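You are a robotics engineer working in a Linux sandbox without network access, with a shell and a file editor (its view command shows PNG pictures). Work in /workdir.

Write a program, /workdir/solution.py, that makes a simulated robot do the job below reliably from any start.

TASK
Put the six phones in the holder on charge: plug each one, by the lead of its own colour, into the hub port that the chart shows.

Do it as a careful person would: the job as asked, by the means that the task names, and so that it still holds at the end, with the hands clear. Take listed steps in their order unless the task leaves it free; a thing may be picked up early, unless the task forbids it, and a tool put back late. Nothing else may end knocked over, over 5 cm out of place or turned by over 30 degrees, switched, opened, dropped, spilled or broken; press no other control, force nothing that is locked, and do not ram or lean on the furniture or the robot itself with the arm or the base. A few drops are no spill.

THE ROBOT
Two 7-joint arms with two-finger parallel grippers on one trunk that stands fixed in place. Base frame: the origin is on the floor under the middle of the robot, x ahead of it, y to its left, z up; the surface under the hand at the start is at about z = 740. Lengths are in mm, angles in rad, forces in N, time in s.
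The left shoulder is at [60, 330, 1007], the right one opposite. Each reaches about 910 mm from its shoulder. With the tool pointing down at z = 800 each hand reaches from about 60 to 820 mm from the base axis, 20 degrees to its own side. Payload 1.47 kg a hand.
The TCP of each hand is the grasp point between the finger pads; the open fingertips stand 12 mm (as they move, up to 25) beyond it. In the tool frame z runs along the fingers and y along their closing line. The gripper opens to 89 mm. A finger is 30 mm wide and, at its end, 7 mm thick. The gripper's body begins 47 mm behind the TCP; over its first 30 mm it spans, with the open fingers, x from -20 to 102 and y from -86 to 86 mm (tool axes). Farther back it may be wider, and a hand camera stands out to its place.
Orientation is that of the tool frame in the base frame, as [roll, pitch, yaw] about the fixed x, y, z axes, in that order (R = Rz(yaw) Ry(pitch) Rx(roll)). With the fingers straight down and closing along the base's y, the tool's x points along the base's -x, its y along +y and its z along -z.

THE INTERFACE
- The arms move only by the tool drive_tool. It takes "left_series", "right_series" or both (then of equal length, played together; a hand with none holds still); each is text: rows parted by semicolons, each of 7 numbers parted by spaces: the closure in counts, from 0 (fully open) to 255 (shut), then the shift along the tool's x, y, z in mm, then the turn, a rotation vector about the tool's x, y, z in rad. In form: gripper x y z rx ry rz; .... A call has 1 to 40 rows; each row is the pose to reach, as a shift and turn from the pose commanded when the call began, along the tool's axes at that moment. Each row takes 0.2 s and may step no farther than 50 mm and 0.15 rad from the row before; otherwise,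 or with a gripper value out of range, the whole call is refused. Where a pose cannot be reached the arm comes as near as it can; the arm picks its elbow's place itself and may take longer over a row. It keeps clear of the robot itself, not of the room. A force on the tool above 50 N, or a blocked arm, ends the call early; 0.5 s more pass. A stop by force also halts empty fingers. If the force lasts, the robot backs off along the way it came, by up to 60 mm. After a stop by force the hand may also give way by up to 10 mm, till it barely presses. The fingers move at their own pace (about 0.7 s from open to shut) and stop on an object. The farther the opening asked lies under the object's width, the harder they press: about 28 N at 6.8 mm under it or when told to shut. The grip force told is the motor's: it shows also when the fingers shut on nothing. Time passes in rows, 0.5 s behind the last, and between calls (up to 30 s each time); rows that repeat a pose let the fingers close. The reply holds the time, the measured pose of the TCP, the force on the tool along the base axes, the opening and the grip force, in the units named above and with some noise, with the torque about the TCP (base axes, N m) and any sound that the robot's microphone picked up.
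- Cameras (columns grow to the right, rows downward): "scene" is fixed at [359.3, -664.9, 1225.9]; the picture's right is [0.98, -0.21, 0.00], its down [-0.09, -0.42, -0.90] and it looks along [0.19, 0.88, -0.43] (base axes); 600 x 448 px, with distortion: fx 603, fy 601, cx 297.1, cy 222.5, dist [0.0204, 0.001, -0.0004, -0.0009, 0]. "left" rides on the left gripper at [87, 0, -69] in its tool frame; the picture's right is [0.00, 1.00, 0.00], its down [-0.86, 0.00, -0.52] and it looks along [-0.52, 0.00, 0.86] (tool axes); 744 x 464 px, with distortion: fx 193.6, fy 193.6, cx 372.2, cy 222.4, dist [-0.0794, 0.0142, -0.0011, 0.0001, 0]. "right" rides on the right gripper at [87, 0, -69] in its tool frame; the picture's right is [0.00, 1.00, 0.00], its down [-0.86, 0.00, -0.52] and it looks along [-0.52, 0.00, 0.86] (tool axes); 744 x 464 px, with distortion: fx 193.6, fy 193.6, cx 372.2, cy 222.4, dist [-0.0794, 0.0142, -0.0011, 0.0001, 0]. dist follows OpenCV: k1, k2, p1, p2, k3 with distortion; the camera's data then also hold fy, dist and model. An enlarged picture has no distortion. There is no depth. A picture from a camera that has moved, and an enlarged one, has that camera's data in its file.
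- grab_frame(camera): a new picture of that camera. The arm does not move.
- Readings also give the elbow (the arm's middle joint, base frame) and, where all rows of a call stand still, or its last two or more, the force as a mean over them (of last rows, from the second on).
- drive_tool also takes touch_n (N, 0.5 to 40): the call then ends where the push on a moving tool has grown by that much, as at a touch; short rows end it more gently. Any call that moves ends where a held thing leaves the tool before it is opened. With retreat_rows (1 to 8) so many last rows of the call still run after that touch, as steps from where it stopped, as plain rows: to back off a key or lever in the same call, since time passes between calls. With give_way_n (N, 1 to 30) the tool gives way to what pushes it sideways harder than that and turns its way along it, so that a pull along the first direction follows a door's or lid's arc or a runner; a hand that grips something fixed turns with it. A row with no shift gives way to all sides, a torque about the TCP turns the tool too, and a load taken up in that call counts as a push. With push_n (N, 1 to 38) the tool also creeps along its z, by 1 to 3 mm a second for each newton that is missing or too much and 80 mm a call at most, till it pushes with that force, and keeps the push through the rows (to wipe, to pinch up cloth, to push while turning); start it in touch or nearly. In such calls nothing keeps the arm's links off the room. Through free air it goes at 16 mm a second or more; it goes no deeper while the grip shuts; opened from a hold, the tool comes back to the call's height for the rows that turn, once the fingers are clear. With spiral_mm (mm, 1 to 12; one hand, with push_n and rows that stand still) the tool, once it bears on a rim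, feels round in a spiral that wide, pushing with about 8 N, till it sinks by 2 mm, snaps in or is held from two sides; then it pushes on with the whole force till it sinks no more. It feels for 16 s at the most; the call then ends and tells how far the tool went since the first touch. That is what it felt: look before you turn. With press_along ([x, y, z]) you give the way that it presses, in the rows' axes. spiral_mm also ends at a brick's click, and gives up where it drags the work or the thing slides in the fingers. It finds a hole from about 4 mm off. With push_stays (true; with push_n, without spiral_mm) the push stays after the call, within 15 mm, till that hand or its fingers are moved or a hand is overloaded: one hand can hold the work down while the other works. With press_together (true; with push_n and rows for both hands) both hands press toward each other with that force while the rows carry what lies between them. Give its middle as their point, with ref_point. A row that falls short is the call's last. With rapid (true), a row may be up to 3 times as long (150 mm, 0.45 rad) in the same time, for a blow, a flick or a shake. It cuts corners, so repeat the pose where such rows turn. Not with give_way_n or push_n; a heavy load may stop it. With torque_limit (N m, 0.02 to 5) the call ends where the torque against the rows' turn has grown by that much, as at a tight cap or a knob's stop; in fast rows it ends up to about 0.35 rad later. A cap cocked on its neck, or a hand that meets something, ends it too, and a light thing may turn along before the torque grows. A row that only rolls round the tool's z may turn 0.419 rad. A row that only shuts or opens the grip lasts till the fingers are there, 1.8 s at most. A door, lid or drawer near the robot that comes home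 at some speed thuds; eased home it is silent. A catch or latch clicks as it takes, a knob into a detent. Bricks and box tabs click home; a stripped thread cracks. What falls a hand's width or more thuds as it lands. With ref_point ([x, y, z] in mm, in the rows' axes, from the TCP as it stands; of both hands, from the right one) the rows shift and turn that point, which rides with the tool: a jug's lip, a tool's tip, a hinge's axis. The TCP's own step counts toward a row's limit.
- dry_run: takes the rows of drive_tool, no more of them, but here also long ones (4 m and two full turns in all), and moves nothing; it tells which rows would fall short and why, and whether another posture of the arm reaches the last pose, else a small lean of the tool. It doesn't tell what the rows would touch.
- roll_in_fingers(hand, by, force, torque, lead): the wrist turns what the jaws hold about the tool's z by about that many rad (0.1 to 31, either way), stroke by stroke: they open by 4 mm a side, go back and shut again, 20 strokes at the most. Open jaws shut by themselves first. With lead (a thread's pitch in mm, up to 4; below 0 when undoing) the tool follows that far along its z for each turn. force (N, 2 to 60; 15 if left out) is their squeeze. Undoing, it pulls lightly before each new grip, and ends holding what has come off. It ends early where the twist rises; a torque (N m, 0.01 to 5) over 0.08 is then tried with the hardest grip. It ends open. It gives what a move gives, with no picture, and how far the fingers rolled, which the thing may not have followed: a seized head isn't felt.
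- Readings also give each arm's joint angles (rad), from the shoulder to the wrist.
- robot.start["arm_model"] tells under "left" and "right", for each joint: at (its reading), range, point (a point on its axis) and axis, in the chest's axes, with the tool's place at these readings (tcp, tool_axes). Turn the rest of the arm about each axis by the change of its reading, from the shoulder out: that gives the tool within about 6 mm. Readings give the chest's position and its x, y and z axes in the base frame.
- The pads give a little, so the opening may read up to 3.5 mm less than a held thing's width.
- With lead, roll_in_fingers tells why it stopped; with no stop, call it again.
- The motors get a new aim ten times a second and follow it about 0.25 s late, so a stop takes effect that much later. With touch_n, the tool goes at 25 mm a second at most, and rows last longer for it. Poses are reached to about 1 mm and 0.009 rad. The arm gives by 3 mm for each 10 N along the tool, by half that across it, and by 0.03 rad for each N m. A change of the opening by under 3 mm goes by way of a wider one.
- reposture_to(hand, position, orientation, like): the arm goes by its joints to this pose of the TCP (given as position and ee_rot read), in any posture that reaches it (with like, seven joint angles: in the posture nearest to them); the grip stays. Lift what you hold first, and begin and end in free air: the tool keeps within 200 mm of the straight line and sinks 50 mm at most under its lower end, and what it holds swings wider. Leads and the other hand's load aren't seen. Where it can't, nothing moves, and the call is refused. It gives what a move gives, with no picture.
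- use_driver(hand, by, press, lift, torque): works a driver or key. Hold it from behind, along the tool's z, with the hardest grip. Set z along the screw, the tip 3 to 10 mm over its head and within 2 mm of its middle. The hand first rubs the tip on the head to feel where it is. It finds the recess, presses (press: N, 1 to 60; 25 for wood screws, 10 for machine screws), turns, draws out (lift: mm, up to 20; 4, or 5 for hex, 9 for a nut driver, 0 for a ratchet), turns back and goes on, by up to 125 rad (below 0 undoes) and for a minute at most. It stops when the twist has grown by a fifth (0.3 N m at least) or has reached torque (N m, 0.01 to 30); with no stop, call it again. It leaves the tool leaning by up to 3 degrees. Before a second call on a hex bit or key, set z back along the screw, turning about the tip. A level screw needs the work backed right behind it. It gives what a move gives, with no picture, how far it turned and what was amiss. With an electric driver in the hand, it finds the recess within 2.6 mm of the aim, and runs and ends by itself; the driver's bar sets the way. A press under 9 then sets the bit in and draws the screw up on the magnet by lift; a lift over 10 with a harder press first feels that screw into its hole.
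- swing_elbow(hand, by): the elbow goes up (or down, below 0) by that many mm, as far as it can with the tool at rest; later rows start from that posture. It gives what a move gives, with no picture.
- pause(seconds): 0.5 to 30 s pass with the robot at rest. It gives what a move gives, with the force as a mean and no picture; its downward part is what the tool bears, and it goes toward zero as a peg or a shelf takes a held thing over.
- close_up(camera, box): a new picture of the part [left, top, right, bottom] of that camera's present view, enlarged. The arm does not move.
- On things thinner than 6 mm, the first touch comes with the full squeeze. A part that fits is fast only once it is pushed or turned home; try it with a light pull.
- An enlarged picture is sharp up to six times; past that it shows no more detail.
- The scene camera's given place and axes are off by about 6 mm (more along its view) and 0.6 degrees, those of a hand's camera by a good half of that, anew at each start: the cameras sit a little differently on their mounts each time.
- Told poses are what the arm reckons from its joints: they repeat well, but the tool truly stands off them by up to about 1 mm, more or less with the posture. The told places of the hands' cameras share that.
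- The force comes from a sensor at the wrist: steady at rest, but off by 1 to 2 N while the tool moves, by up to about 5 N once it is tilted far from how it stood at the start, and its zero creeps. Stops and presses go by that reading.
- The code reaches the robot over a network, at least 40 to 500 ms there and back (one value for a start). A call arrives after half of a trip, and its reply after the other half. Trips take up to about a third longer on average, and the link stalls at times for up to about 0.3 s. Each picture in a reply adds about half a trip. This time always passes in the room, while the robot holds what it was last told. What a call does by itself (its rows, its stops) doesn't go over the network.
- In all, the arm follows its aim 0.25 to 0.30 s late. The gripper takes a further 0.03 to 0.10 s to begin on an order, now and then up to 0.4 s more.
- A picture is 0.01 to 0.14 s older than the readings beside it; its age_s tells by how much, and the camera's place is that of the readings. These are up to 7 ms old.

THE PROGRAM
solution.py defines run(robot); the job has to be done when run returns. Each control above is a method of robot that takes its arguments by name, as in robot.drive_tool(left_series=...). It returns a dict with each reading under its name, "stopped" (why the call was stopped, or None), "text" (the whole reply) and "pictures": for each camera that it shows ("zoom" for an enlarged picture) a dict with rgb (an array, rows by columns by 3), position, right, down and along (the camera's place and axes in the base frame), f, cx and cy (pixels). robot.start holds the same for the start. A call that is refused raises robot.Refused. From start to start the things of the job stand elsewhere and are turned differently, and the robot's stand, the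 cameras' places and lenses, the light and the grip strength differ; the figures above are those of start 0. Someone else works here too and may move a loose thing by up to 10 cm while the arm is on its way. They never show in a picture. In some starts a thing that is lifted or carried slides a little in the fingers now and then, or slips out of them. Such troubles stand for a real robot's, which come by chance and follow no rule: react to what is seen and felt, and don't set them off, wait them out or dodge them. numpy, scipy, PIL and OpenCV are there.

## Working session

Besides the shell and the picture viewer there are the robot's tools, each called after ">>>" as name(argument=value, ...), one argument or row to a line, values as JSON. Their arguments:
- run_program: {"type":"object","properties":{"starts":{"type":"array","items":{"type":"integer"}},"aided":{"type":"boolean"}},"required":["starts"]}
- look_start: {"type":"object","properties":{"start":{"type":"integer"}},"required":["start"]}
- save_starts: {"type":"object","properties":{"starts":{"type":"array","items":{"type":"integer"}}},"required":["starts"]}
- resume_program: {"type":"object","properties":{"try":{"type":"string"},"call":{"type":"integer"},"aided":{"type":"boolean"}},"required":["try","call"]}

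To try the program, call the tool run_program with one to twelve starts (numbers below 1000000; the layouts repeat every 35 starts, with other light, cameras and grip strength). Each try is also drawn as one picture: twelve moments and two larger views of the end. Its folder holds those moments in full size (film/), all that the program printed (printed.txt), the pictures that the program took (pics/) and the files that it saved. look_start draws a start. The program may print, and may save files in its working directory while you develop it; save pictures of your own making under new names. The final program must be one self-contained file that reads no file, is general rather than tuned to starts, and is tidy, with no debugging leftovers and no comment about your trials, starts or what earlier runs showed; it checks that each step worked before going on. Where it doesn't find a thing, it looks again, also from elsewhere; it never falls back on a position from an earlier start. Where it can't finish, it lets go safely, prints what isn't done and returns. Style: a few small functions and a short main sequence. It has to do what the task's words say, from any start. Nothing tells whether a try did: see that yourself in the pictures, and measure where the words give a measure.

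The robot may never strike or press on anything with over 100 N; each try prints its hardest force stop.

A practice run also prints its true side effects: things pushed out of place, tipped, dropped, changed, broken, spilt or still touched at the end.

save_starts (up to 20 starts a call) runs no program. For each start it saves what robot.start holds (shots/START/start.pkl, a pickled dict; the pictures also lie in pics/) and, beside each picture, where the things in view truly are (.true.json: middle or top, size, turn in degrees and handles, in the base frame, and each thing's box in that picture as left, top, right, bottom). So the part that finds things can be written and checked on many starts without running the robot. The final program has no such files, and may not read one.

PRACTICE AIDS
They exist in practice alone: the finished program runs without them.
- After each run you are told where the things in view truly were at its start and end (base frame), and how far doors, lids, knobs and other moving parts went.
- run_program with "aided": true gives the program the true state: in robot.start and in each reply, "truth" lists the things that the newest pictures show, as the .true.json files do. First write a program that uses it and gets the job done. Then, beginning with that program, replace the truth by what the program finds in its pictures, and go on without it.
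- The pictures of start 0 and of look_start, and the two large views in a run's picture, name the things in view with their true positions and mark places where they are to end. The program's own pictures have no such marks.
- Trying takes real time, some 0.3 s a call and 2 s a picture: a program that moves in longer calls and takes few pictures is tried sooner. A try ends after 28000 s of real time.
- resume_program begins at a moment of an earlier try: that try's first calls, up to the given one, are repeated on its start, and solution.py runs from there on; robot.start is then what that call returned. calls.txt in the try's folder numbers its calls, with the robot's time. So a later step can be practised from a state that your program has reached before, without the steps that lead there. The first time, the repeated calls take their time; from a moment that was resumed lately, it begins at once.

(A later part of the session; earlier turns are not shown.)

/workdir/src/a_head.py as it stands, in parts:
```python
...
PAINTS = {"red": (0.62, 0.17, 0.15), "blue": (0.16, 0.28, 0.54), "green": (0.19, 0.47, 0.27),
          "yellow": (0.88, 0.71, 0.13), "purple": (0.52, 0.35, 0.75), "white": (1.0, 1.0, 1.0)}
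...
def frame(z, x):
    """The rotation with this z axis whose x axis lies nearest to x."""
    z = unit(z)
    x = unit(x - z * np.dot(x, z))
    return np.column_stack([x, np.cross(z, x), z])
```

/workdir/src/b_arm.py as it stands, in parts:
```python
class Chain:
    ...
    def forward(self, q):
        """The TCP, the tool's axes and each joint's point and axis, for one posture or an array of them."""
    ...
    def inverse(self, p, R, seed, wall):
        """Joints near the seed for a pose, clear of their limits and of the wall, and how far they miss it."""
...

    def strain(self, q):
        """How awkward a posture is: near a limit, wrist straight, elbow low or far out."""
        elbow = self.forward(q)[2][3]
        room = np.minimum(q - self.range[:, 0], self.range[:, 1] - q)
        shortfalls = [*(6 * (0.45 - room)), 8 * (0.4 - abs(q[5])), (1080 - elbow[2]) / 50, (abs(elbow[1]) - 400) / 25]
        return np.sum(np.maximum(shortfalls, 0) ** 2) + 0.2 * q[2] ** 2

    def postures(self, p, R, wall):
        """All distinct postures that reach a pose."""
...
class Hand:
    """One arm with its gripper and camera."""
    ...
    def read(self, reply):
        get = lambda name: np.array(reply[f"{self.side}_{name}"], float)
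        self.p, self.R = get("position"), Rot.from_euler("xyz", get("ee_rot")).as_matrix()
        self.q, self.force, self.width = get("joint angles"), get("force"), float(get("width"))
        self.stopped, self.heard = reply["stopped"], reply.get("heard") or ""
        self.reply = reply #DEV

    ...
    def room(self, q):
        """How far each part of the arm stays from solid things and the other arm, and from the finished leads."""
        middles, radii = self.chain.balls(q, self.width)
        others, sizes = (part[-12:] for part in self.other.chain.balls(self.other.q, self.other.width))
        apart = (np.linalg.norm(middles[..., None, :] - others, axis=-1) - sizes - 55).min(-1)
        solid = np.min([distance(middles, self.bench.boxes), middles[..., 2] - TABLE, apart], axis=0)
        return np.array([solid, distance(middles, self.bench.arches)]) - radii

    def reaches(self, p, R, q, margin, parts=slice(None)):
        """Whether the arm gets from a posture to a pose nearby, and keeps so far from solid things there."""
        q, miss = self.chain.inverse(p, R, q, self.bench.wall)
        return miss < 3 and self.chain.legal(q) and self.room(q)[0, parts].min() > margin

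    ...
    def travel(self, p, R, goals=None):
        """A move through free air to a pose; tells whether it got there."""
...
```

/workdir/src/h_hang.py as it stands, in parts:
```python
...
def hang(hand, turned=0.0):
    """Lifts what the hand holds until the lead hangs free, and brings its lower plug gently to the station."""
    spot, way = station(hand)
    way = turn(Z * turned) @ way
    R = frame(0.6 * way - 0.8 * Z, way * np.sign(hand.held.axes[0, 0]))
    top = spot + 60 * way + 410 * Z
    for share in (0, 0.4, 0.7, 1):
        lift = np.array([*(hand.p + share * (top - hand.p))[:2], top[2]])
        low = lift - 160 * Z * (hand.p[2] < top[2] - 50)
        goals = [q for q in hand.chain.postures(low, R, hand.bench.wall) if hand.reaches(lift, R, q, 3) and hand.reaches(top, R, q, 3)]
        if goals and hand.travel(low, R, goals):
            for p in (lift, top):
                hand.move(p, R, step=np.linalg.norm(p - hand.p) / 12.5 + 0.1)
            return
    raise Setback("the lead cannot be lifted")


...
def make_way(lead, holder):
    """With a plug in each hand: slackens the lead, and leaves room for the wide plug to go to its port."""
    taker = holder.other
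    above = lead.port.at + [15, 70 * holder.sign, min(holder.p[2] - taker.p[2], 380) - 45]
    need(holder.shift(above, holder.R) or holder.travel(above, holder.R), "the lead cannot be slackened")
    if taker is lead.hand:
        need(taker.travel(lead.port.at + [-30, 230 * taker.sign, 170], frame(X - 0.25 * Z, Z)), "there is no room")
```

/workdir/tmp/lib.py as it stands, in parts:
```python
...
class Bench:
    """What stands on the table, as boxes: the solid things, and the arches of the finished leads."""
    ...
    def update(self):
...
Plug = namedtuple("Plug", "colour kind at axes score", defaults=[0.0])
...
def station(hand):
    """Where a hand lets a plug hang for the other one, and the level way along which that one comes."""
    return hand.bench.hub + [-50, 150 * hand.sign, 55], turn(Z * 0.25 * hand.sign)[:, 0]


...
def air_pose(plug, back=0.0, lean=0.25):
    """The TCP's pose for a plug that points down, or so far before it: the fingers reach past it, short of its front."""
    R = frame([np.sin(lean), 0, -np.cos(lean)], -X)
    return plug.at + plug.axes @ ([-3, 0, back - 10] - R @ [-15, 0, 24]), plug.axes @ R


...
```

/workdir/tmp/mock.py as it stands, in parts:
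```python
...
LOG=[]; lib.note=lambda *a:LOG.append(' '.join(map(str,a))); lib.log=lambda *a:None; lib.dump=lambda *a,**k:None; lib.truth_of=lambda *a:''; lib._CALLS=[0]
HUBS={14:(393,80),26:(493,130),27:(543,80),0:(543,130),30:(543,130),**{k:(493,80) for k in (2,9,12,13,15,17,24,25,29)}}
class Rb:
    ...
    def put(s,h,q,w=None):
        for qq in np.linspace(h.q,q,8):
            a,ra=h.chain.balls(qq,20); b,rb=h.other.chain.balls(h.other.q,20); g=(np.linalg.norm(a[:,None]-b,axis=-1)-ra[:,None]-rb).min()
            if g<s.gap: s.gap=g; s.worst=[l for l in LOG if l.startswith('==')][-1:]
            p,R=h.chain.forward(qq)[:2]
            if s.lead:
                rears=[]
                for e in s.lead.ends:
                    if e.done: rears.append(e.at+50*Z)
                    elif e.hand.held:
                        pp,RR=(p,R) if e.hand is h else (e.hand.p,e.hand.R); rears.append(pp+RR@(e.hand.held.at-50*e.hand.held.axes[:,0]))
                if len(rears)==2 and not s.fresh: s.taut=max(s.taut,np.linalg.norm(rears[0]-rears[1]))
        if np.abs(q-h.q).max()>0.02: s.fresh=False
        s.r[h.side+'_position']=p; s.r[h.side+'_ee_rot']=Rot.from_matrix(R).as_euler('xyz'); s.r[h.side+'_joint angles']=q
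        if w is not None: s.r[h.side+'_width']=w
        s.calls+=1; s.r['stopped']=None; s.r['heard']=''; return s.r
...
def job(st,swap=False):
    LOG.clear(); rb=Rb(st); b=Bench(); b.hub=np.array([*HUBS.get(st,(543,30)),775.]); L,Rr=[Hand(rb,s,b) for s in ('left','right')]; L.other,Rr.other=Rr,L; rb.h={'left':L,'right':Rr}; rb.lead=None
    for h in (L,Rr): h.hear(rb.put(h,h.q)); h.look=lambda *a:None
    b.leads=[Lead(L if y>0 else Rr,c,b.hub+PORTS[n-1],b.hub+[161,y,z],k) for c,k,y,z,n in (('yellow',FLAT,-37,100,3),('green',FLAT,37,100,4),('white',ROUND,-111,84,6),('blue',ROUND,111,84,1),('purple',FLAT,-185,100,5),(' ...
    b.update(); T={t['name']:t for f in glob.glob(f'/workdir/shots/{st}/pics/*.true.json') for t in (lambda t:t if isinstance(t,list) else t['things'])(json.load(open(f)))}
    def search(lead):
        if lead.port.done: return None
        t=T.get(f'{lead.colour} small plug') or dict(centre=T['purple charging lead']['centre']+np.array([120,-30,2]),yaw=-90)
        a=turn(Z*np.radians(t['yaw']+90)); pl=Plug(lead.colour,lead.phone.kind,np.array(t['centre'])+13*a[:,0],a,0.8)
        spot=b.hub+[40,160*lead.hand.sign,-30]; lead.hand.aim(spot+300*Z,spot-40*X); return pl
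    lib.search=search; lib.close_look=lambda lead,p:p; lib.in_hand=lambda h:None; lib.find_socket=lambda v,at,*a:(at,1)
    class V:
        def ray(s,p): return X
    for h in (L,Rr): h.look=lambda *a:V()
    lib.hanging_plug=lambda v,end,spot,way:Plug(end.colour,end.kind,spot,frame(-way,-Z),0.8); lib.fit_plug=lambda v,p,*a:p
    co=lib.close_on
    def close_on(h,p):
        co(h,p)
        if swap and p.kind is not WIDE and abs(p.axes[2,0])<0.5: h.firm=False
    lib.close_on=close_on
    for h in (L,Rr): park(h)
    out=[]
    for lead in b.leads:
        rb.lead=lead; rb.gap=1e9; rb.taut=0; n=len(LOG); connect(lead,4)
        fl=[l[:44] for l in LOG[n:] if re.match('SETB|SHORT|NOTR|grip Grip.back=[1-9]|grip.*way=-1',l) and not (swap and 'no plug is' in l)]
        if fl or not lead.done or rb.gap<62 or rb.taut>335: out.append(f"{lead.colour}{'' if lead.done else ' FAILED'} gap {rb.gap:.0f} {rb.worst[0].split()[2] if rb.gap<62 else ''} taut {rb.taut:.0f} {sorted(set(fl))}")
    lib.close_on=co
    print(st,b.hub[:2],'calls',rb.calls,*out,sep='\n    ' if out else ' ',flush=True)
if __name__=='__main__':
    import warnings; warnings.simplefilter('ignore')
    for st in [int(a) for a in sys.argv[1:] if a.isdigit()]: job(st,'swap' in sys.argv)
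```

```bash
cd /workdir && export PYTHONPATH=$PYTHONPATH:/workdir:/workdir/tmp && cat > tmp/g1.py <<'E'
import mock, warnings
from mock import *
warnings.simplefilter('ignore')
ap=lib.await_plug
def await_plug(end):
    h=end.hand; o=h.other; spot,way=station(o)
    print(end.colour,'holder q',o.q,'p',o.p,'elbow',o.chain.forward(o.q)[2][3],'wrist',o.chain.forward(o.q)[2][5])
    for back in (110,40,0):
      p,R=air_pose(Plug(end.colour,end.kind,spot+50*Z*(back==110),frame(-way,-Z)),back)
      for q in h.chain.postures(p,R,h.bench.wall):
        r=h.room(q)[0]; print('   ',back,'q',q,'room',r.min().round(),r.argmin(),'elbow',h.chain.forward(q)[2][3],'wrist',h.chain.forward(q)[2][5])
    return ap(end)
lib.await_plug=await_plug
c=lib.connect
def conn(lead,n):
    c(lead,1)
mock.connect=conn
job(int(sys.argv[1]))
E
time python3 tmp/g1.py 9
```

```text
yellow holder q [ 0.72 -0.16  0.02  1.64 -0.54  1.31 -2.11] p [ 501.13  -84.84 1240.  ] elbow [  62.82 -326.48 1304.59] wrist [ 311.07 -103.52 1413.86]
    110 q [ 1.39  0.03 -0.03  2.63 -1.87  1.14  2.67] room 125.0 16 elbow [  72.54  269.78 1298.19] wrist [ 120.27   48.14 1030.08]
    110 q [ 1.54  0.57 -0.02  2.47  1.3  -1.29 -0.1 ] room 102.0 20 elbow [  67.56  126.81 1224.33] wrist [ 75.55  16.38 891.12]
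    110 q [-0.42 -1.38  1.86  2.29  2.76 -0.22 -1.09] room 107.0 20 elbow [-184.66  165.82 1049.04] wrist [ 70.36 -44.28 930.27]
    110 q [-0.27 -1.37  1.82  2.77  0.34 -0.14  1.35] room 121.0 21 elbow [-205.7   204.21 1053.43] wrist [109.77  91.64 948.13]
    110 q [ 0.47  0.05  0.89  2.63 -1.88  1.17  2.66] room 125.0 16 elbow [  83.26  272.26 1298.03] wrist [ 120.36   48.81 1029.75]
    110 q [ 2.3   0.05 -0.94  2.63 -1.86  1.1   2.68] room 125.0 16 elbow [  60.8   267.03 1297.88] wrist [ 120.18   47.42 1030.43]
    110 q [ 2.33  0.78 -0.77  2.5   1.46 -0.81  0.04] room 104.0 21 elbow [ -73.56  135.27 1188.16] wrist [ 77.95  26.06 890.83]
    110 q [ 2.75  1.45 -1.57  2.35 -2.35 -0.22 -2.42] room 125.0 16 elbow [-188.65  170.   1041.  ] wrist [  96.69  -33.5  1019.66]
    110 q [ 2.75  0.2  -1.41  2.62 -1.81  0.96  2.72] room 125.0 16 elbow [  17.22  256.54 1292.23] wrist [ 119.85   44.87 1031.55]
    40 q [ 0.99  0.29  0.19  2.48 -2.11  1.15  2.78] room 65.0 3 elbow [ 125.13  212.52 1272.58] wrist [187.05  23.33 983.34]
    40 q [ 1.33  0.78 -0.01  2.31  1.08 -1.29 -0.04] room 54.0 20 elbow [ 119.13   94.36 1178.91] wrist [144.27   2.84 840.86]
    40 q [-0.64 -1.44  1.98  2.58  0.46 -0.34  1.29] room 65.0 3 elbow [-146.64  116.57 1025.02] wrist [176.42  73.59 894.38]
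    40 q [-0.64 -1.58  1.93  2.16  2.76 -0.08 -0.96] room 52.0 20 elbow [-146.13  116.27  986.79] wrist [137.45 -56.19 872.2 ]
    40 q [ 0.35  0.41  0.83  2.5  -2.19  1.35  2.67] room 65.0 3 elbow [ 187.55  241.59 1260.95] wrist [188.12  30.99 980.  ]
    40 q [ 1.39  0.3  -0.21  2.46 -2.07  1.06  2.83] room 65.0 3 elbow [  95.27  199.52 1272.15] wrist [186.47  19.8  984.64]
    40 q [ 2.15  1.04 -0.79  2.4   1.18 -0.72  0.35] room 45.0 21 elbow [ -56.82   81.83 1122.52] wrist [152.73  31.33 845.34]
    40 q [ 2.47  1.27 -1.39  2.3  -2.08  0.09 -2.76] room 65.0 3 elbow [-129.69  114.48 1085.42] wrist [173.12 -30.57 982.72]
    40 q [-0.42  1.91  1.27  2.6   2.92  1.98  1.52] room 9.0 25 elbow [327.63 394.04 893.64] wrist [181.07  75.41 910.27]
    0 q [ 0.96  0.35  0.13  2.38 -2.18  1.09  2.77] room 59.0 3 elbow [ 139.32  204.67 1265.02] wrist [225.92  14.23 983.03]
    0 q [ 1.26  0.8  -0.04  2.23  1.01 -1.24 -0.08] room 53.0 20 elbow [ 136.4    95.08 1172.99] wrist [182.4   -9.66 841.03]
    0 q [ 2.39  1.61 -1.24  2.08  2.75 -0.02 -0.97] room 52.0 20 elbow [-118.22   93.49  977.36] wrist [176.27 -66.81 873.12]
    0 q [-0.8  -1.44  1.96  2.49  0.39 -0.41  1.29] room 59.0 3 elbow [-109.81   86.26 1025.31] wrist [215.12  63.65 894.18]
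    0 q [ 0.28  0.49  0.82  2.42 -2.29  1.32  2.61] room 59.0 3 elbow [ 211.44  247.04 1249.4 ] wrist [227.31  24.78 978.05]
    0 q [ 2.03  1.07 -0.8   2.34  1.06 -0.71  0.39] room 45.0 21 elbow [ -27.6    67.51 1116.57] wrist [192.45  24.1  846.42]
    0 q [ 2.31  1.19 -1.34  2.22 -2.16  0.17 -2.76] room 59.0 3 elbow [ -89.39   92.   1105.08] wrist [211.89 -40.45 982.73]
green holder q [-2.43 -0.13  2.77  1.12  2.83 -1.36  0.58] p [ 501.03  244.83 1239.93] elbow [ 138.42  287.91 1291.01] wrist [ 417.08  180.08 1475.42]
    110 q [ 1.52  0.43 -0.1   2.08 -1.72  1.11  2.5 ] room 125.0 16 elbow [  74.13 -161.59 1251.99] wrist [ 121.34  100.66 1023.36]
    110 q [ 1.5   0.89  0.06  1.69  1.44 -1.25 -0.58] room 94.0 21 elbow [  74.96  -70.18 1151.4 ] wrist [ 69.9  178.01 903.09]
    110 q [ 1.86  0.94 -0.4   1.69  1.71 -0.98 -0.59] room 94.0 21 elbow [   3.58  -70.73 1141.81] wrist [ 69.88 178.15 903.19]
    110 q [ 0.75  0.56  0.77  2.1  -1.93  1.44  2.42] room 125.0 16 elbow [ 171.72 -176.04 1235.91] wrist [ 121.57   96.18 1019.9 ]
    110 q [-0.85 -1.35  1.97  1.56  2.76 -0.56 -1.25] room 115.0 21 elbow [ -94.23  -79.36 1051.51] wrist [ 71.85 209.66 941.23]
    110 q [ 2.55  1.21 -1.39  2.17 -0.65  0.21  2.07] room 125.0 16 elbow [-141.15 -131.92 1101.25] wrist [120.69  78.84 999.76]
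    110 q [ 2.22  1.21 -0.96  1.61  2.32 -0.64 -0.91] room 100.0 21 elbow [ -77.67  -77.21 1082.63] wrist [ 69.44 196.67 919.44]
    110 q [ 2.17  0.6  -0.85  2.08 -1.49  0.78  2.51] room 125.0 16 elbow [ -16.41 -147.7  1229.5 ] wrist [ 121.29  101.34 1023.84]
    110 q [ 2.34  1.6  -1.56  1.57 -2.66 -0.57 -1.96] room 104.0 25 elbow [-106.17  -83.23  998.55] wrist [ 84.92 211.26 992.34]
    40 q [ 1.39  0.62 -0.11  1.92 -1.84  1.02  2.57] room 73.0 2 elbow [ 104.38 -121.31 1214.51] wrist [188.8  122.52 976.4 ]
    40 q [ 1.38  1.07  0.06  1.51  1.33 -1.18 -0.58] room 44.0 21 elbow [ 110.47  -52.1  1100.83] wrist [137.75 195.01 852.9 ]
    40 q [ 1.71  1.12 -0.39  1.52  1.63 -0.91 -0.54] room 44.0 21 elbow [  40.49  -45.1  1090.84] wrist [137.99 192.42 851.34]
    40 q [ 0.67  0.77  0.73  1.96 -2.14  1.42  2.41] room 73.0 2 elbow [ 219.87 -158.35 1190.2 ] wrist [189.41 112.99 969.47]
    40 q [ 2.35  1.5  -1.32  2.05 -0.06  0.05  1.7 ] room 73.0 2 elbow [-108.69  -84.91 1014.46] wrist [184.23  86.13 923.76]
    40 q [ 2.02  1.37 -0.93  1.44  2.3  -0.57 -0.85] room 48.0 21 elbow [ -30.65  -47.8  1033.9 ] wrist [137.13 210.93 866.  ]
    40 q [ 1.95  0.81 -0.8   1.91 -1.57  0.64  2.62] room 73.0 2 elbow [   6.62  -95.07 1181.74] wrist [188.45 126.06 978.48]
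    40 q [ 2.13  1.7  -1.54  1.39 -2.6  -0.52 -1.91] room 73.0 2 elbow [-50.18 -56.38 967.41] wrist [151.75 229.49 939.45]
    0 q [ 1.31  0.68 -0.11  1.83 -1.88  0.97  2.54] room 67.0 6 elbow [ 122.74 -115.02 1203.03] wrist [227.7  130.84 975.4 ]
    0 q [ 1.32  1.12  0.06  1.39  1.3  -1.13 -0.64] room 44.0 21 elbow [ 129.19  -51.58 1086.21] wrist [176.18 209.06 855.69]
    0 q [ 1.6   1.16 -0.35  1.4   1.58 -0.89 -0.59] room 44.0 21 elbow [  70.42  -41.43 1079.1 ] wrist [176.42 205.84 853.5 ]
    0 q [ 0.62  0.83  0.73  1.87 -2.21  1.38  2.36] room 67.0 6 elbow [ 237.05 -161.39 1176.74] wrist [228.23 119.93 966.84]
    0 q [ 1.04  1.21  0.5   1.35  1.01 -1.37 -0.79] room 47.0 21 elbow [ 185.68  -67.18 1067.95] wrist [175.87 217.49 862.66]
    0 q [ 2.22  1.53 -1.32  1.96  0.02  0.01  1.61] room 66.0 6 elbow [ -77.4   -65.99 1006.65] wrist [221.57  95.11 917.54]
    0 q [ 1.9   1.39 -0.92  1.32  2.27 -0.56 -0.88] room 49.0 21 elbow [   3.23  -38.54 1027.09] wrist [175.93 222.22 867.53]
    0 q [ 1.85  0.86 -0.79  1.81 -1.6   0.59  2.61] room 66.0 6 elbow [  28.84  -82.38 1169.14] wrist [227.26 135.44 978.19]
    0 q [ 2.    1.7  -1.55  1.28 -2.6  -0.51 -1.92] room 66.0 6 elbow [-14.26 -44.39 968.35] wrist [190.55 239.34 939.59]
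white holder q [ 0.67 -0.16  0.06  1.64 -0.53  1.31 -2.12] p [ 501.13  -84.84 1240.  ] elbow [  61.47 -325.04 1304.58] wrist [ 310.85 -103.24 1413.65]
    110 q [ 1.39  0.03 -0.03  2.63 -1.87  1.14  2.67] room 125.0 16 elbow [  72.54  269.78 1298.19] wrist [ 120.27   48.14 1030.08]
    110 q [ 1.54  0.57 -0.02  2.47  1.3  -1.29 -0.1 ] room 102.0 20 elbow [  67.56  126.81 1224.33] wrist [ 75.55  16.38 891.12]
    110 q [-0.42 -1.38  1.86  2.29  2.76 -0.22 -1.09] room 107.0 20 elbow [-184.66  165.82 1049.04] wrist [ 70.36 -44.28 930.27]
    110 q [-0.27 -1.37  1.82  2.77  0.34 -0.14  1.35] room 121.0 21 elbow [-205.7   204.21 1053.43] wrist [109.77  91.64 948.13]
    110 q [ 0.47  0.05  0.89  2.63 -1.88  1.17  2.66] room 125.0 16 elbow [  83.26  272.26 1298.03] wrist [ 120.36   48.81 1029.75]
    110 q [ 2.3   0.05 -0.94  2.63 -1.86  1.1   2.68] room 125.0 16 elbow [  60.8   267.03 1297.88] wrist [ 120.18   47.42 1030.43]
    110 q [ 2.33  0.78 -0.77  2.5   1.46 -0.81  0.04] room 104.0 21 elbow [ -73.56  135.27 1188.16] wrist [ 77.95  26.06 890.83]
    110 q [ 2.75  1.45 -1.57  2.35 -2.35 -0.22 -2.42] room 125.0 16 elbow [-188.65  170.   1041.  ] wrist [  96.69  -33.5  1019.66]
    110 q [ 2.75  0.2  -1.41  2.62 -1.81  0.96  2.72] room 125.0 16 elbow [  17.22  256.54 1292.23] wrist [ 119.85   44.87 1031.55]
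    40 q [ 0.99  0.29  0.19  2.48 -2.11  1.15  2.78] room 73.0 3 elbow [ 125.13  212.52 1272.58] wrist [187.05  23.33 983.34]
    40 q [ 1.33  0.78 -0.01  2.31  1.08 -1.29 -0.04] room 54.0 20 elbow [ 119.13   94.36 1178.91] wrist [144.27   2.84 840.86]
    40 q [-0.64 -1.44  1.98  2.58  0.46 -0.34  1.29] room 67.0 21 elbow [-146.64  116.57 1025.02] wrist [176.42  73.59 894.38]
    40 q [-0.64 -1.58  1.93  2.16  2.76 -0.08 -0.96] room 52.0 20 elbow [-146.13  116.27  986.79] wrist [137.45 -56.19 872.2 ]
    40 q [ 0.35  0.41  0.83  2.5  -2.19  1.35  2.67] room 73.0 3 elbow [ 187.55  241.59 1260.95] wrist [188.12  30.99 980.  ]
    40 q [ 1.39  0.3  -0.21  2.46 -2.07  1.06  2.83] room 73.0 3 elbow [  95.27  199.52 1272.15] wrist [186.47  19.8  984.64]
    40 q [ 2.15  1.04 -0.79  2.4   1.18 -0.72  0.35] room 45.0 21 elbow [ -56.82   81.83 1122.52] wrist [152.73  31.33 845.34]
    40 q [ 2.47  1.27 -1.39  2.3  -2.08  0.09 -2.76] room 73.0 3 elbow [-129.69  114.48 1085.42] wrist [173.12 -30.57 982.72]
    40 q [-0.42  1.91  1.27  2.6   2.92  1.98  1.52] room 9.0 25 elbow [327.63 394.04 893.64] wrist [181.07  75.41 910.27]
    0 q [ 0.96  0.35  0.13  2.38 -2.18  1.09  2.77] room 67.0 7 elbow [ 139.32  204.67 1265.02] wrist [225.92  14.23 983.03]
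    0 q [ 1.26  0.8  -0.04  2.23  1.01 -1.24 -0.08] room 53.0 20 elbow [ 136.4    95.08 1172.99] wrist [182.4   -9.66 841.03]
    0 q [ 2.39  1.61 -1.24  2.08  2.75 -0.02 -0.97] room 52.0 20 elbow [-118.22   93.49  977.36] wrist [176.27 -66.81 873.12]
    0 q [-0.8  -1.44  1.96  2.49  0.39 -0.41  1.29] room 67.0 7 elbow [-109.81   86.26 1025.31] wrist [215.12  63.65 894.18]
    0 q [ 0.28  0.49  0.82  2.42 -2.29  1.32  2.61] room 67.0 7 elbow [ 211.44  247.04 1249.4 ] wrist [227.31  24.78 978.05]
    0 q [ 2.03  1.07 -0.8   2.34  1.06 -0.71  0.39] room 45.0 21 elbow [ -27.6    67.51 1116.57] wrist [192.45  24.1  846.42]
    0 q [ 2.31  1.19 -1.34  2.22 -2.16  0.17 -2.76] room 66.0 7 elbow [ -89.39   92.   1105.08] wrist [211.89 -40.45 982.73]
blue holder q [-1.7  -1.34  0.6   1.84  1.23  1.79  2.76] p [ 501.13  244.85 1240.  ] elbow [ 123.87   60.92 1116.97] wrist [ 310.22  166.48 1395.2 ]
    110 q [ 1.52  0.43 -0.1   2.08 -1.72  1.11  2.5 ] room -111.0 22 elbow [  74.13 -161.59 1251.99] wrist [ 121.34  100.66 1023.36]
    110 q [ 1.5   0.89  0.06  1.69  1.44 -1.25 -0.58] room -80.0 23 elbow [  74.96  -70.18 1151.4 ] wrist [ 69.9  178.01 903.09]
    110 q [ 1.86  0.94 -0.4   1.69  1.71 -0.98 -0.59] room -43.0 23 elbow [   3.58  -70.73 1141.81] wrist [ 69.88 178.15 903.19]
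    110 q [ 0.75  0.56  0.77  2.1  -1.93  1.44  2.42] room -102.0 22 elbow [ 171.72 -176.04 1235.91] wrist [ 121.57   96.18 1019.9 ]
    110 q [-0.85 -1.35  1.97  1.56  2.76 -0.56 -1.25] room 17.0 23 elbow [ -94.23  -79.36 1051.51] wrist [ 71.85 209.66 941.23]
    110 q [ 2.55  1.21 -1.39  2.17 -0.65  0.21  2.07] room -66.0 21 elbow [-141.15 -131.92 1101.25] wrist [120.69  78.84 999.76]
    110 q [ 2.22  1.21 -0.96  1.61  2.32 -0.64 -0.91] room 2.0 23 elbow [ -77.67  -77.21 1082.63] wrist [ 69.44 196.67 919.44]
    110 q [ 2.17  0.6  -0.85  2.08 -1.49  0.78  2.51] room -96.0 22 elbow [ -16.41 -147.7  1229.5 ] wrist [ 121.29  101.34 1023.84]
    110 q [ 2.34  1.6  -1.56  1.57 -2.66 -0.57 -1.96] room 3.0 22 elbow [-106.17  -83.23  998.55] wrist [ 84.92 211.26 992.34]
    40 q [ 1.39  0.62 -0.11  1.92 -1.84  1.02  2.57] room -91.0 22 elbow [ 104.38 -121.31 1214.51] wrist [188.8  122.52 976.4 ]
    40 q [ 1.38  1.07  0.06  1.51  1.33 -1.18 -0.58] room -61.0 23 elbow [ 110.47  -52.1  1100.83] wrist [137.75 195.01 852.9 ]
    40 q [ 1.71  1.12 -0.39  1.52  1.63 -0.91 -0.54] room -44.0 23 elbow [  40.49  -45.1  1090.84] wrist [137.99 192.42 851.34]
    40 q [ 0.67  0.77  0.73  1.96 -2.14  1.42  2.41] room -52.0 22 elbow [ 219.87 -158.35 1190.2 ] wrist [189.41 112.99 969.47]
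    40 q [ 2.35  1.5  -1.32  2.05 -0.06  0.05  1.7 ] room 5.0 22 elbow [-108.69  -84.91 1014.46] wrist [184.23  86.13 923.76]
    40 q [ 2.02  1.37 -0.93  1.44  2.3  -0.57 -0.85] room 7.0 23 elbow [ -30.65  -47.8  1033.9 ] wrist [137.13 210.93 866.  ]
    40 q [ 1.95  0.81 -0.8   1.91 -1.57  0.64  2.62] room -94.0 22 elbow [   6.62  -95.07 1181.74] wrist [188.45 126.06 978.48]
    40 q [ 2.13  1.7  -1.54  1.39 -2.6  -0.52 -1.91] room 23.0 22 elbow [-50.18 -56.38 967.41] wrist [151.75 229.49 939.45]
    0 q [ 1.31  0.68 -0.11  1.83 -1.88  0.97  2.54] room -69.0 22 elbow [ 122.74 -115.02 1203.03] wrist [227.7  130.84 975.4 ]
    0 q [ 1.32  1.12  0.06  1.39  1.3  -1.13 -0.64] room -52.0 23 elbow [ 129.19  -51.58 1086.21] wrist [176.18 209.06 855.69]
    0 q [ 1.6   1.16 -0.35  1.4   1.58 -0.89 -0.59] room -49.0 23 elbow [  70.42  -41.43 1079.1 ] wrist [176.42 205.84 853.5 ]
    0 q [ 0.62  0.83  0.73  1.87 -2.21  1.38  2.36] room -27.0 22 elbow [ 237.05 -161.39 1176.74] wrist [228.23 119.93 966.84]
    0 q [ 1.04  1.21  0.5   1.35  1.01 -1.37 -0.79] room -64.0 25 elbow [ 185.68  -67.18 1067.95] wrist [175.87 217.49 862.66]
    0 q [ 2.22  1.53 -1.32  1.96  0.02  0.01  1.61] room 6.0 22 elbow [ -77.4   -65.99 1006.65] wrist [221.57  95.11 917.54]
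    0 q [ 1.9   1.39 -0.92  1.32  2.27 -0.56 -0.88] room -8.0 23 elbow [   3.23  -38.54 1027.09] wrist [175.93 222.22 867.53]
    0 q [ 1.85  0.86 -0.79  1.81 -1.6   0.59  2.61] room -88.0 23 elbow [  28.84  -82.38 1169.14] wrist [227.26 135.44 978.19]
    0 q [ 2.    1.7  -1.55  1.28 -2.6  -0.51 -1.92] room 8.0 23 elbow [-14.26 -44.39 968.35] wrist [190.55 239.34 939.59]
purple holder q [ 0.57 -0.16  0.14  1.64 -0.51  1.3  -2.13] p [ 501.13  -84.84 1240.  ] elbow [  58.8  -322.12 1304.52] wrist [ 310.42 -102.68 1413.23]
    110 q [ 1.39  0.03 -0.03  2.63 -1.87  1.14  2.67] room 125.0 16 elbow [  72.54  269.78 1298.19] wrist [ 120.27   48.14 1030.08]
    110 q [ 1.54  0.57 -0.02  2.47  1.3  -1.29 -0.1 ] room 102.0 20 elbow [  67.56  126.81 1224.33] wrist [ 75.55  16.38 891.12]
    110 q [-0.42 -1.38  1.86  2.29  2.76 -0.22 -1.09] room 107.0 20 elbow [-184.66  165.82 1049.04] wrist [ 70.36 -44.28 930.27]
    110 q [-0.27 -1.37  1.82  2.77  0.34 -0.14  1.35] room 121.0 21 elbow [-205.7   204.21 1053.43] wrist [109.77  91.64 948.13]
    110 q [ 0.47  0.05  0.89  2.63 -1.88  1.17  2.66] room 125.0 16 elbow [  83.26  272.26 1298.03] wrist [ 120.36   48.81 1029.75]
    110 q [ 2.3   0.05 -0.94  2.63 -1.86  1.1   2.68] room 125.0 16 elbow [  60.8   267.03 1297.88] wrist [ 120.18   47.42 1030.43]
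    110 q [ 2.33  0.78 -0.77  2.5   1.46 -0.81  0.04] room 104.0 21 elbow [ -73.56  135.27 1188.16] wrist [ 77.95  26.06 890.83]
    110 q [ 2.75  1.45 -1.57  2.35 -2.35 -0.22 -2.42] room 125.0 16 elbow [-188.65  170.   1041.  ] wrist [  96.69  -33.5  1019.66]
    110 q [ 2.75  0.2  -1.41  2.62 -1.81  0.96  2.72] room 125.0 16 elbow [  17.22  256.54 1292.23] wrist [ 119.85   44.87 1031.55]
    40 q [ 0.99  0.29  0.19  2.48 -2.11  1.15  2.78] room 73.0 3 elbow [ 125.13  212.52 1272.58] wrist [187.05  23.33 983.34]
    40 q [ 1.33  0.78 -0.01  2.31  1.08 -1.29 -0.04] room 54.0 20 elbow [ 119.13   94.36 1178.91] wrist [144.27   2.84 840.86]
    40 q [-0.64 -1.44  1.98  2.58  0.46 -0.34  1.29] room 67.0 21 elbow [-146.64  116.57 1025.02] wrist [176.42  73.59 894.38]
    40 q [-0.64 -1.58  1.93  2.16  2.76 -0.08 -0.96] room 52.0 20 elbow [-146.13  116.27  986.79] wrist [137.45 -56.19 872.2 ]
    40 q [ 0.35  0.41  0.83  2.5  -2.19  1.35  2.67] room 73.0 3 elbow [ 187.55  241.59 1260.95] wrist [188.12  30.99 980.  ]
    40 q [ 1.39  0.3  -0.21  2.46 -2.07  1.06  2.83] room 73.0 3 elbow [  95.27  199.52 1272.15] wrist [186.47  19.8  984.64]
    40 q [ 2.15  1.04 -0.79  2.4   1.18 -0.72  0.35] room 45.0 21 elbow [ -56.82   81.83 1122.52] wrist [152.73  31.33 845.34]
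    40 q [ 2.47  1.27 -1.39  2.3  -2.08  0.09 -2.76] room 73.0 3 elbow [-129.69  114.48 1085.42] wrist [173.12 -30.57 982.72]
    40 q [-0.42  1.91  1.27  2.6   2.92  1.98  1.52] room 9.0 25 elbow [327.63 394.04 893.64] wrist [181.07  75.41 910.27]
    0 q [ 0.96  0.35  0.13  2.38 -2.18  1.09  2.77] room 59.0 5 elbow [ 139.32  204.67 1265.02] wrist [225.92  14.23 983.03]
    0 q [ 1.26  0.8  -0.04  2.23  1.01 -1.24 -0.08] room 53.0 20 elbow [ 136.4    95.08 1172.99] wrist [182.4   -9.66 841.03]
    0 q [ 2.39  1.61 -1.24  2.08  2.75 -0.02 -0.97] room 52.0 20 elbow [-118.22   93.49  977.36] wrist [176.27 -66.81 873.12]
    0 q [-0.8  -1.44  1.96  2.49  0.39 -0.41  1.29] room 59.0 5 elbow [-109.81   86.26 1025.31] wrist [215.12  63.65 894.18]
    0 q [ 0.28  0.49  0.82  2.42 -2.29  1.32  2.61] room 59.0 5 elbow [ 211.44  247.04 1249.4 ] wrist [227.31  24.78 978.05]
    0 q [ 2.03  1.07 -0.8   2.34  1.06 -0.71  0.39] room 45.0 21 elbow [ -27.6    67.51 1116.57] wrist [192.45  24.1  846.42]
    0 q [ 2.31  1.19 -1.34  2.22 -2.16  0.17 -2.76] room 59.0 5 elbow [ -89.39   92.   1105.08] wrist [211.89 -40.45 982.73]
red holder q [-1.69 -1.34  0.6   1.84  1.23  1.78  2.76] p [ 501.13  244.85 1240.  ] elbow [ 123.13   60.94 1117.43] wrist [ 310.18  166.53 1395.19]
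    110 q [ 1.52  0.43 -0.1   2.08 -1.72  1.11  2.5 ] room -111.0 22 elbow [  74.13 -161.59 1251.99] wrist [ 121.34  100.66 1023.36]
    110 q [ 1.5   0.89  0.06  1.69  1.44 -1.25 -0.58] room -80.0 23 elbow [  74.96  -70.18 1151.4 ] wrist [ 69.9  178.01 903.09]
    110 q [ 1.86  0.94 -0.4   1.69  1.71 -0.98 -0.59] room -43.0 23 elbow [   3.58  -70.73 1141.81] wrist [ 69.88 178.15 903.19]
    110 q [ 0.75  0.56  0.77  2.1  -1.93  1.44  2.42] room -102.0 22 elbow [ 171.72 -176.04 1235.91] wrist [ 121.57   96.18 1019.9 ]
    110 q [-0.85 -1.35  1.97  1.56  2.76 -0.56 -1.25] room 17.0 23 elbow [ -94.23  -79.36 1051.51] wrist [ 71.85 209.66 941.23]
    110 q [ 2.55  1.21 -1.39  2.17 -0.65  0.21  2.07] room -66.0 21 elbow [-141.15 -131.92 1101.25] wrist [120.69  78.84 999.76]
    110 q [ 2.22  1.21 -0.96  1.61  2.32 -0.64 -0.91] room 2.0 23 elbow [ -77.67  -77.21 1082.63] wrist [ 69.44 196.67 919.44]
    110 q [ 2.17  0.6  -0.85  2.08 -1.49  0.78  2.51] room -96.0 22 elbow [ -16.41 -147.7  1229.5 ] wrist [ 121.29  101.34 1023.84]
    110 q [ 2.34  1.6  -1.56  1.57 -2.66 -0.57 -1.96] room 3.0 22 elbow [-106.17  -83.23  998.55] wrist [ 84.92 211.26 992.34]
    40 q [ 1.39  0.62 -0.11  1.92 -1.84  1.02  2.57] room -90.0 22 elbow [ 104.38 -121.31 1214.51] wrist [188.8  122.52 976.4 ]
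    40 q [ 1.38  1.07  0.06  1.51  1.33 -1.18 -0.58] room -61.0 23 elbow [ 110.47  -52.1  1100.83] wrist [137.75 195.01 852.9 ]
    40 q [ 1.71  1.12 -0.39  1.52  1.63 -0.91 -0.54] room -44.0 23 elbow [  40.49  -45.1  1090.84] wrist [137.99 192.42 851.34]
    40 q [ 0.67  0.77  0.73  1.96 -2.14  1.42  2.41] room -52.0 22 elbow [ 219.87 -158.35 1190.2 ] wrist [189.41 112.99 969.47]
    40 q [ 2.35  1.5  -1.32  2.05 -0.06  0.05  1.7 ] room 5.0 22 elbow [-108.69  -84.91 1014.46] wrist [184.23  86.13 923.76]
    40 q [ 2.02  1.37 -0.93  1.44  2.3  -0.57 -0.85] room 7.0 23 elbow [ -30.65  -47.8  1033.9 ] wrist [137.13 210.93 866.  ]
    40 q [ 1.95  0.81 -0.8   1.91 -1.57  0.64  2.62] room -93.0 22 elbow [   6.62  -95.07 1181.74] wrist [188.45 126.06 978.48]
    40 q [ 2.13  1.7  -1.54  1.39 -2.6  -0.52 -1.91] room 23.0 22 elbow [-50.18 -56.38 967.41] wrist [151.75 229.49 939.45]
    0 q [ 1.31  0.68 -0.11  1.83 -1.88  0.97  2.54] room -68.0 22 elbow [ 122.74 -115.02 1203.03] wrist [227.7  130.84 975.4 ]
    0 q [ 1.32  1.12  0.06  1.39  1.3  -1.13 -0.64] room -52.0 23 elbow [ 129.19  -51.58 1086.21] wrist [176.18 209.06 855.69]
    0 q [ 1.6   1.16 -0.35  1.4   1.58 -0.89 -0.59] room -48.0 23 elbow [  70.42  -41.43 1079.1 ] wrist [176.42 205.84 853.5 ]
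    0 q [ 0.62  0.83  0.73  1.87 -2.21  1.38  2.36] room -26.0 22 elbow [ 237.05 -161.39 1176.74] wrist [228.23 119.93 966.84]
    0 q [ 1.04  1.21  0.5   1.35  1.01 -1.37 -0.79] room -64.0 25 elbow [ 185.68  -67.18 1067.95] wrist [175.87 217.49 862.66]
    0 q [ 2.22  1.53 -1.32  1.96  0.02  0.01  1.61] room 6.0 22 elbow [ -77.4   -65.99 1006.65] wrist [221.57  95.11 917.54]
    0 q [ 1.9   1.39 -0.92  1.32  2.27 -0.56 -0.88] room -8.0 23 elbow [   3.23  -38.54 1027.09] wrist [175.93 222.22 867.53]
    0 q [ 1.85  0.86 -0.79  1.81 -1.6   0.59  2.61] room -88.0 23 elbow [  28.84  -82.38 1169.14] wrist [227.26 135.44 978.19]
    0 q [ 2.    1.7  -1.55  1.28 -2.6  -0.51 -1.92] room 8.0 23 elbow [-14.26 -44.39 968.35] wrist [190.55 239.34 939.59]
9
    [493.  80.]
    calls
    241
    yellow gap 46 plug_in taut 332 []
    green gap 45 plug_in taut 285 []
    white gap 52 plug_in taut 265 []
    blue FAILED gap 207  taut 0 ['NOTRAVEL right [327.17 200.42 903.47] [ 0.24', 'SETBACK the station is out of reach']
    purple gap 52 plug_in taut 267 []
    red FAILED gap 207  taut 0 ['NOTRAVEL right [327.17 200.42 903.47] [ 0.24', 'SETBACK the station is out of reach']
real	0m18.812s
user	0m30.001s
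sys	0m0.100s
```

```bash
cd /workdir && export PYTHONPATH=$PYTHONPATH:/workdir:/workdir/tmp && cat > tmp/g2.py <<'E'
import mock, warnings
from mock import *
warnings.simplefilter('ignore')
for st in (3,0,14):
    rb=Rb(st); b=Bench(); b.hub=np.array([*HUBS.get(st,(543,30)),775.]); b.update(); L,Rr=[Hand(rb,s,b) for s in ('left','right')]
    if st==3: print(L.chain.range.T, Rr.chain.range.T)
    for h in (L,):
        spot,way=station(h)
        for s in (-1,1):
            R=frame(0.6*way-0.8*Z,way*s); top=spot+60*way+410*Z
            for q in h.chain.postures(top,R,b.wall):
                e=h.chain.forward(q)[2][3]
                if e[2]>1150: print(st,h.side,s,q,e.round(),round(h.chain.strain(q),1))
E
python3 tmp/g2.py
```

```text
[[-3.05 -2.02 -3.05  0.75 -3.05 -1.66 -3.05]
 [ 3.05  2.06  3.05  3.08  3.05  3.11  3.05]] [[-3.05 -2.02 -3.05  0.75 -3.05 -1.66 -3.05]
 [ 3.05  2.06  3.05  3.08  3.05  3.11  3.05]]
3 left -1 [-0.2  -0.28  0.51  1.75 -0.23  1.09 -2.52] [  30.  298. 1301.] 0.1
3 left 1 [-0.2  -0.28  0.51  1.75 -0.23  1.09  0.63] [  30.  298. 1301.] 0.1
3 left 1 [-1.27 -0.85  0.96  1.71  0.7   1.27  0.02] [  42.  125. 1222.] 0.2
0 left -1 [ 0.16 -0.33  0.01  1.85 -0.28  1.04 -2.65] [  14.  337. 1301.] 0.1
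0 left -1 [-1.63 -1.07  0.81  1.77  1.07  1.49  2.78] [ 112.   93. 1180.] 1.2
0 left -1 [-0.24 -0.36  0.32  1.86 -0.11  1.02 -2.77] [  10.  301. 1299.] 1.0
0 left -1 [ 0.86 -0.4  -0.51  1.83 -0.58  1.14 -2.46] [  33.  400. 1295.] 0.1
0 left -1 [ 1.52  1.06 -2.33  1.78  1.06  1.48  2.78] [ 110.   94. 1181.] 2.2
0 left -1 [ 0.86  0.48 -1.37  0.91 -2.63 -1.42  0.04] [ 193.  254. 1262.] 5.0
0 left 1 [ 0.16 -0.33  0.01  1.85 -0.28  1.04  0.49] [  14.  337. 1301.] 0.0
0 left 1 [-0.78 -0.48  0.68  1.85  0.21  1.03  0.15] [  12.  237. 1286.] 0.1
0 left 1 [-1.31 -0.79  0.87  1.81  0.72  1.22 -0.18] [  52.  140. 1236.] 0.2
0 left 1 [ 0.86 -0.4  -0.51  1.83 -0.58  1.14  0.69] [  33.  400. 1295.] 0.1
14 left -1 [ 0.15 -0.76  0.19  2.12 -0.22  1.23 -2.55] [-103.  345. 1256.] 0.0
14 left -1 [ 2.06  0.56 -2.34  1.51 -2.76 -1.36  0.07] [  35.  203. 1275.] 2.8
14 left -1 [-1.96  0.24  2.71  1.54  2.51 -1.45  0.95] [  71.  361. 1303.] 4.0
14 left 1 [ 0.15 -0.76  0.19  2.11 -0.22  1.23  0.59] [-103.  345. 1256.] 0.0
14 left 1 [-0.43 -0.9   0.45  2.11  0.23  1.23  0.22] [-112.  225. 1226.] 0.0
14 left 1 [-0.92 -1.12  0.54  2.08  0.63  1.41 -0.12] [ -67.  120. 1175.] 0.1
14 left 1 [ 1.69  0.79 -2.43  1.56 -2.37 -1.53  2.89] [  72.  146. 1241.] 7.7
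14 left 1 [-1.96  0.24  2.71  1.54  2.51 -1.45 -2.19] [  71.  361. 1303.] 4.0
```

```bash
cd /workdir && export PYTHONPATH=$PYTHONPATH:/workdir:/workdir/tmp && python3 - <<'E'
import re
p='src/h_hang.py'; s=open(p).read()
old=s[s.index("    top = spot + 60 * way + 410 * Z\n"):s.index("        if goals and hand.travel(low, R, goals):")]
new='''    top, chain, wall = spot + 60 * way + 410 * Z, hand.chain, hand.bench.wall
    upright = [q for q in chain.postures(top, R, wall) if abs(chain.elbow(q)[1]) > 200 and chain.elbow(q)[2] > 1200]
    for share in (0, 0.4, 0.7, 1):
        lift = np.array([*(hand.p + share * (top - hand.p))[:2], top[2]])
        low = lift - 160 * Z * (hand.p[2] < top[2] - 50)
        goals = [chain.inverse(low, R, q, wall)[0] for q in upright if all(hand.reaches(p, R, q, 3) for p in (lift, low))]
'''
s=s.replace(old,new); open(p,'w').write(s)
p='src/b_arm.py'; s=open(p).read()
s=s.replace('''    def strain(self, q):''','''    def elbow(self, q):
        return self.forward(q)[2][3]

    def strain(self, q):''').replace("        elbow = self.forward(q)[2][3]\n        room","        elbow = self.elbow(q)\n        room")
open(p,'w').write(s)
E
(python3 tmp/mock.py 0 3 14 > tmp/m1.txt &  python3 tmp/mock.py 9 26 27 > tmp/m2.txt; wait); cat tmp/m1.txt tmp/m2.txt | cut -c1-200
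```

```text
0
    [543. 130.]
    calls
    316
    yellow gap 52 plug_in taut 265 []
    green gap 47 plug_in taut 265 []
    white gap 52 plug_in taut 265 []
    blue gap 50 plug_in taut 265 []
    purple gap 52 plug_in taut 267 []
    red FAILED gap 32 plug_in taut 300 ['NOTRAVEL right [ 558.  111. 1110.] [-0.78  0', 'NOTRAVEL right [503.46 181.   865.47] [ 0.25', 'SETBACK no plug is to be seen', 'SETBACK the lead cannot be sla
3
    [543.  30.]
    calls
    314
    yellow gap 52 plug_in taut 265 []
    green gap 51 plug_in taut 265 []
    white gap 52 plug_in taut 265 []
    blue gap 52 plug_in taut 265 []
    purple gap 50 plug_in taut 267 []
    red gap 47 plug_in taut 324 []
14
    [393.  80.]
    calls
    305
    yellow gap 52 plug_in taut 291 []
    green gap 45 plug_in taut 265 []
    white gap 52 plug_in taut 266 []
    blue gap 52 plug_in taut 265 []
    purple gap 52 plug_in taut 267 []
    red gap 50 plug_in taut 267 ['SHORT left 0']
9
    [493.  80.]
    calls
    289
    yellow gap 46 plug_in taut 332 []
    green gap 45 plug_in taut 285 []
    white gap 52 plug_in taut 265 []
    blue gap 49 plug_in taut 265 []
    purple gap 52 plug_in taut 267 []
    red gap 48 plug_in taut 267 []
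26
    [493. 130.]
    calls
    278
    yellow gap 139  taut 425 ['NOTRAVEL right [ 508.   77. 1110.] [-0.78  0', 'SETBACK the lead cannot be slackened']
    green gap 46 plug_in taut 265 []
    white gap 52 plug_in taut 265 []
    blue gap 50 plug_in taut 265 []
    purple FAILED gap 72  taut 524 ['NOTRAVEL left [453.46  79.   865.47] [ 0.25 ', 'SETBACK the socket is out of reach']
    red gap 48 plug_in taut 267 []
27
    [543.  80.]
    calls
    236
    yellow gap 52 plug_in taut 265 []
    green gap 46 plug_in taut 265 []
    white gap 52 plug_in taut 265 []
    blue gap 50 plug_in taut 265 []
    purple FAILED gap 278  taut 0 ['SETBACK the plug lies out of reach']
    red gap 48 plug_in taut 267 []
```

```bash
cd /workdir && export PYTHONPATH=$PYTHONPATH:/workdir:/workdir/tmp && python3 - <<'E'
p='tmp/mock.py'; s=open(p).read()
s=s.replace("if g<s.gap: s.gap=g; s.worst=[l for l in LOG if l.startswith('==')][-1:]","if g<s.gap: s.gap=g; G=np.linalg.norm(a[:,None]-b,axis=-1)-ra[:,None]-rb; i,j=np.unravel_index(G.argmin(),G.shape); s.worst=[l.split()[2] for l in LOG if l.startswith('==')][-1:]+[h.side[0],int(i),int(j),s.lead and s.lead.port.done,a[i].round().tolist(),b[j].round().tolist()]")
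s=s.replace("{rb.worst[0].split()[2] if rb.gap<62 else ''}","{rb.worst if rb.gap<62 else ''}")
s=s.replace("print(st,b.hub[:2],'calls',rb.calls,*out,","print(f'{st} {b.hub[:2]} calls {rb.calls}',*out,")
s=s.replace("for lead in b.leads:\n        rb.lead=lead;","for lead in b.leads:\n        if ONLY and lead.colour not in ONLY:\n            for e in lead.ends: e.done=True\n            b.update(); continue\n        rb.lead=lead;")
s=s.replace("HUBS=","ONLY=[a for a in sys.argv if a in PAINTS]\nHUBS=",1)
s=s.replace("    lib.close_on=co\n","    lib.close_on=co\n    if 'log' in sys.argv: print('\\n'.join(l[:170] for l in LOG))\n")
open(p,'w').write(s)
E
(python3 tmp/mock.py 3 > tmp/m1.txt &  python3 tmp/mock.py 26 yellow log > tmp/m2.txt; wait); cat tmp/m1.txt tmp/m2.txt | cut -c1-200
```

```text
3 [543.  30.] calls 314
    yellow gap 52 ['plug_in', 'l', 17, 17, True, [419.0, 47.0, 1027.0], [438.0, 8.0, 1117.0]] taut 265 []
    green gap 51 ['plug_in', 'r', 17, 17, True, [422.0, 5.0, 1032.0], [438.0, 52.0, 1117.0]] taut 265 []
    white gap 52 ['plug_in', 'l', 17, 17, True, [419.0, -55.0, 1027.0], [438.0, -94.0, 1117.0]] taut 265 []
    blue gap 52 ['plug_in', 'r', 17, 17, True, [419.0, 115.0, 1027.0], [438.0, 154.0, 1117.0]] taut 265 []
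    purple gap 50 ['plug_in', 'l', 17, 17, True, [434.0, -5.0, 1036.0], [438.0, -60.0, 1117.0]] taut 267 []
    red gap 47 ['plug_in', 'r', 17, 17, True, [433.0, 62.0, 1042.0], [438.0, 120.0, 1117.0]] taut 324 []
===== yellow fetch 0 0.0 call 0
grip Grip(back=0, way=1, lean=0.21, roll=0)
touch -4.0
width 13.1
===== yellow hand_over 0 0.0 call 0
hang 0.0 (array([0., 0., 0.]), array([0., 0., 0.]), 0.8, '')
hang 0.0 (array([0., 0., 0.]), array([0., 0., 0.]), 0.8, '')
near 0.25 [0. 0. 0.] 0.8 
width 16.05
NOTRAVEL right [ 508.   77. 1110.] [-0.78  0.25  0.58  0.2   0.97 -0.15 -0.6   0.   -0.8 ] 0
SETBACK the lead cannot be slackened
===== yellow plug_in 1 0.0 call 0
socket [0. 0. 0.] 1 
  press 18 snap [] 
SEAT the yellow lead's plug for the hub -2.0 snap [] 

===== yellow plug_in 1 0.0 call 0
socket [0. 0. 0.] 1 
  press 18 snap [] 
SEAT the yellow lead's plug for the phone -2.0 snap [] 

26 [493. 130.] calls 52
    yellow gap 139  taut 425 ['NOTRAVEL right [ 508.   77. 1110.] [-0.78  0', 'SETBACK the lead cannot be slackened']
```

```bash
cd /workdir && export PYTHONPATH=$PYTHONPATH:/workdir:/workdir/tmp && sed -i 's/above = lead.port.at + \[15, 70 \* holder.sign/above = lead.port.at + [30, 125 * holder.sign/' src/h_hang.py && (python3 tmp/mock.py 3 14 9 > tmp/m1.txt &  python3 tmp/mock.py 26 0 > tmp/m2.txt; python3 tmp/mock.py 0 red log >> tmp/m2.txt; wait); cat tmp/m1.txt tmp/m2.txt | cut -c1-200
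```

```text
3 [543.  30.] calls 299
    red FAILED gap 67  taut 568 ['NOTRAVEL right [503.46  81.   865.47] [ 0.25', 'SETBACK the socket is out of reach']
14 [393.  80.] calls 293
    purple FAILED gap 89  taut 568 ['NOTRAVEL left [353.46  29.   865.47] [ 0.25 ', 'SETBACK the socket is out of reach']
    red gap 85  taut 282 ['SHORT left 0']
9 [493.  80.] calls 287
26 [493. 130.] calls 291
0 [543. 130.] calls 331
    red gap 71  taut 371 ['SETBACK no plug is to be seen', 'grip Grip(back=50, way=1, lean=0.25, roll=0)']
===== red fetch 0 0.0 call 0
grip Grip(back=50, way=1, lean=0.25, roll=0)
touch -4.0
width 13.1
===== red hand_over 0 0.0 call 0
hang 0.0 (array([0., 0., 0.]), array([0., 0., 0.]), 0.8, '')
hang 0.0 (array([0., 0., 0.]), array([0., 0., 0.]), 0.8, '')
near 0.25 [0. 0. 0.] 0.8 
width 16.05
===== red plug_in 0 0.0 call 0
socket [0. 0. 0.] 1 
  press 18 snap [] 
SEAT the red lead's plug for the hub -2.0 snap [] 

===== red plug_in 0 0.0 call 0
===== red fetch 0 0.0 call 0
SETBACK no plug is to be seen
===== red fetch 1 0.0 call 0
width 16.05
===== red hand_over 1 0.0 call 0
hang 0.0 (array([0., 0., 0.]), array([0., 0., 0.]), 0.8, '')
hang 0.0 (array([0., 0., 0.]), array([0., 0., 0.]), 0.8, '')
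near 0.25 [0. 0. 0.] 0.8 
width 13.1
===== red plug_in 1 0.0 call 0
socket [0. 0. 0.] 1 
  press 18 snap [] 
SEAT the red lead's plug for the hub -2.0 snap [] 

===== red plug_in 1 0.0 call 0
socket [0. 0. 0.] 1 
  press 18 snap [] 
SEAT the red lead's plug for the phone -2.0 snap [] 

0 [543. 130.] calls 97
    red gap 71  taut 371 ['SETBACK no plug is to be seen', 'grip Grip(back=50, way=1, lean=0.25, roll=0)']
```

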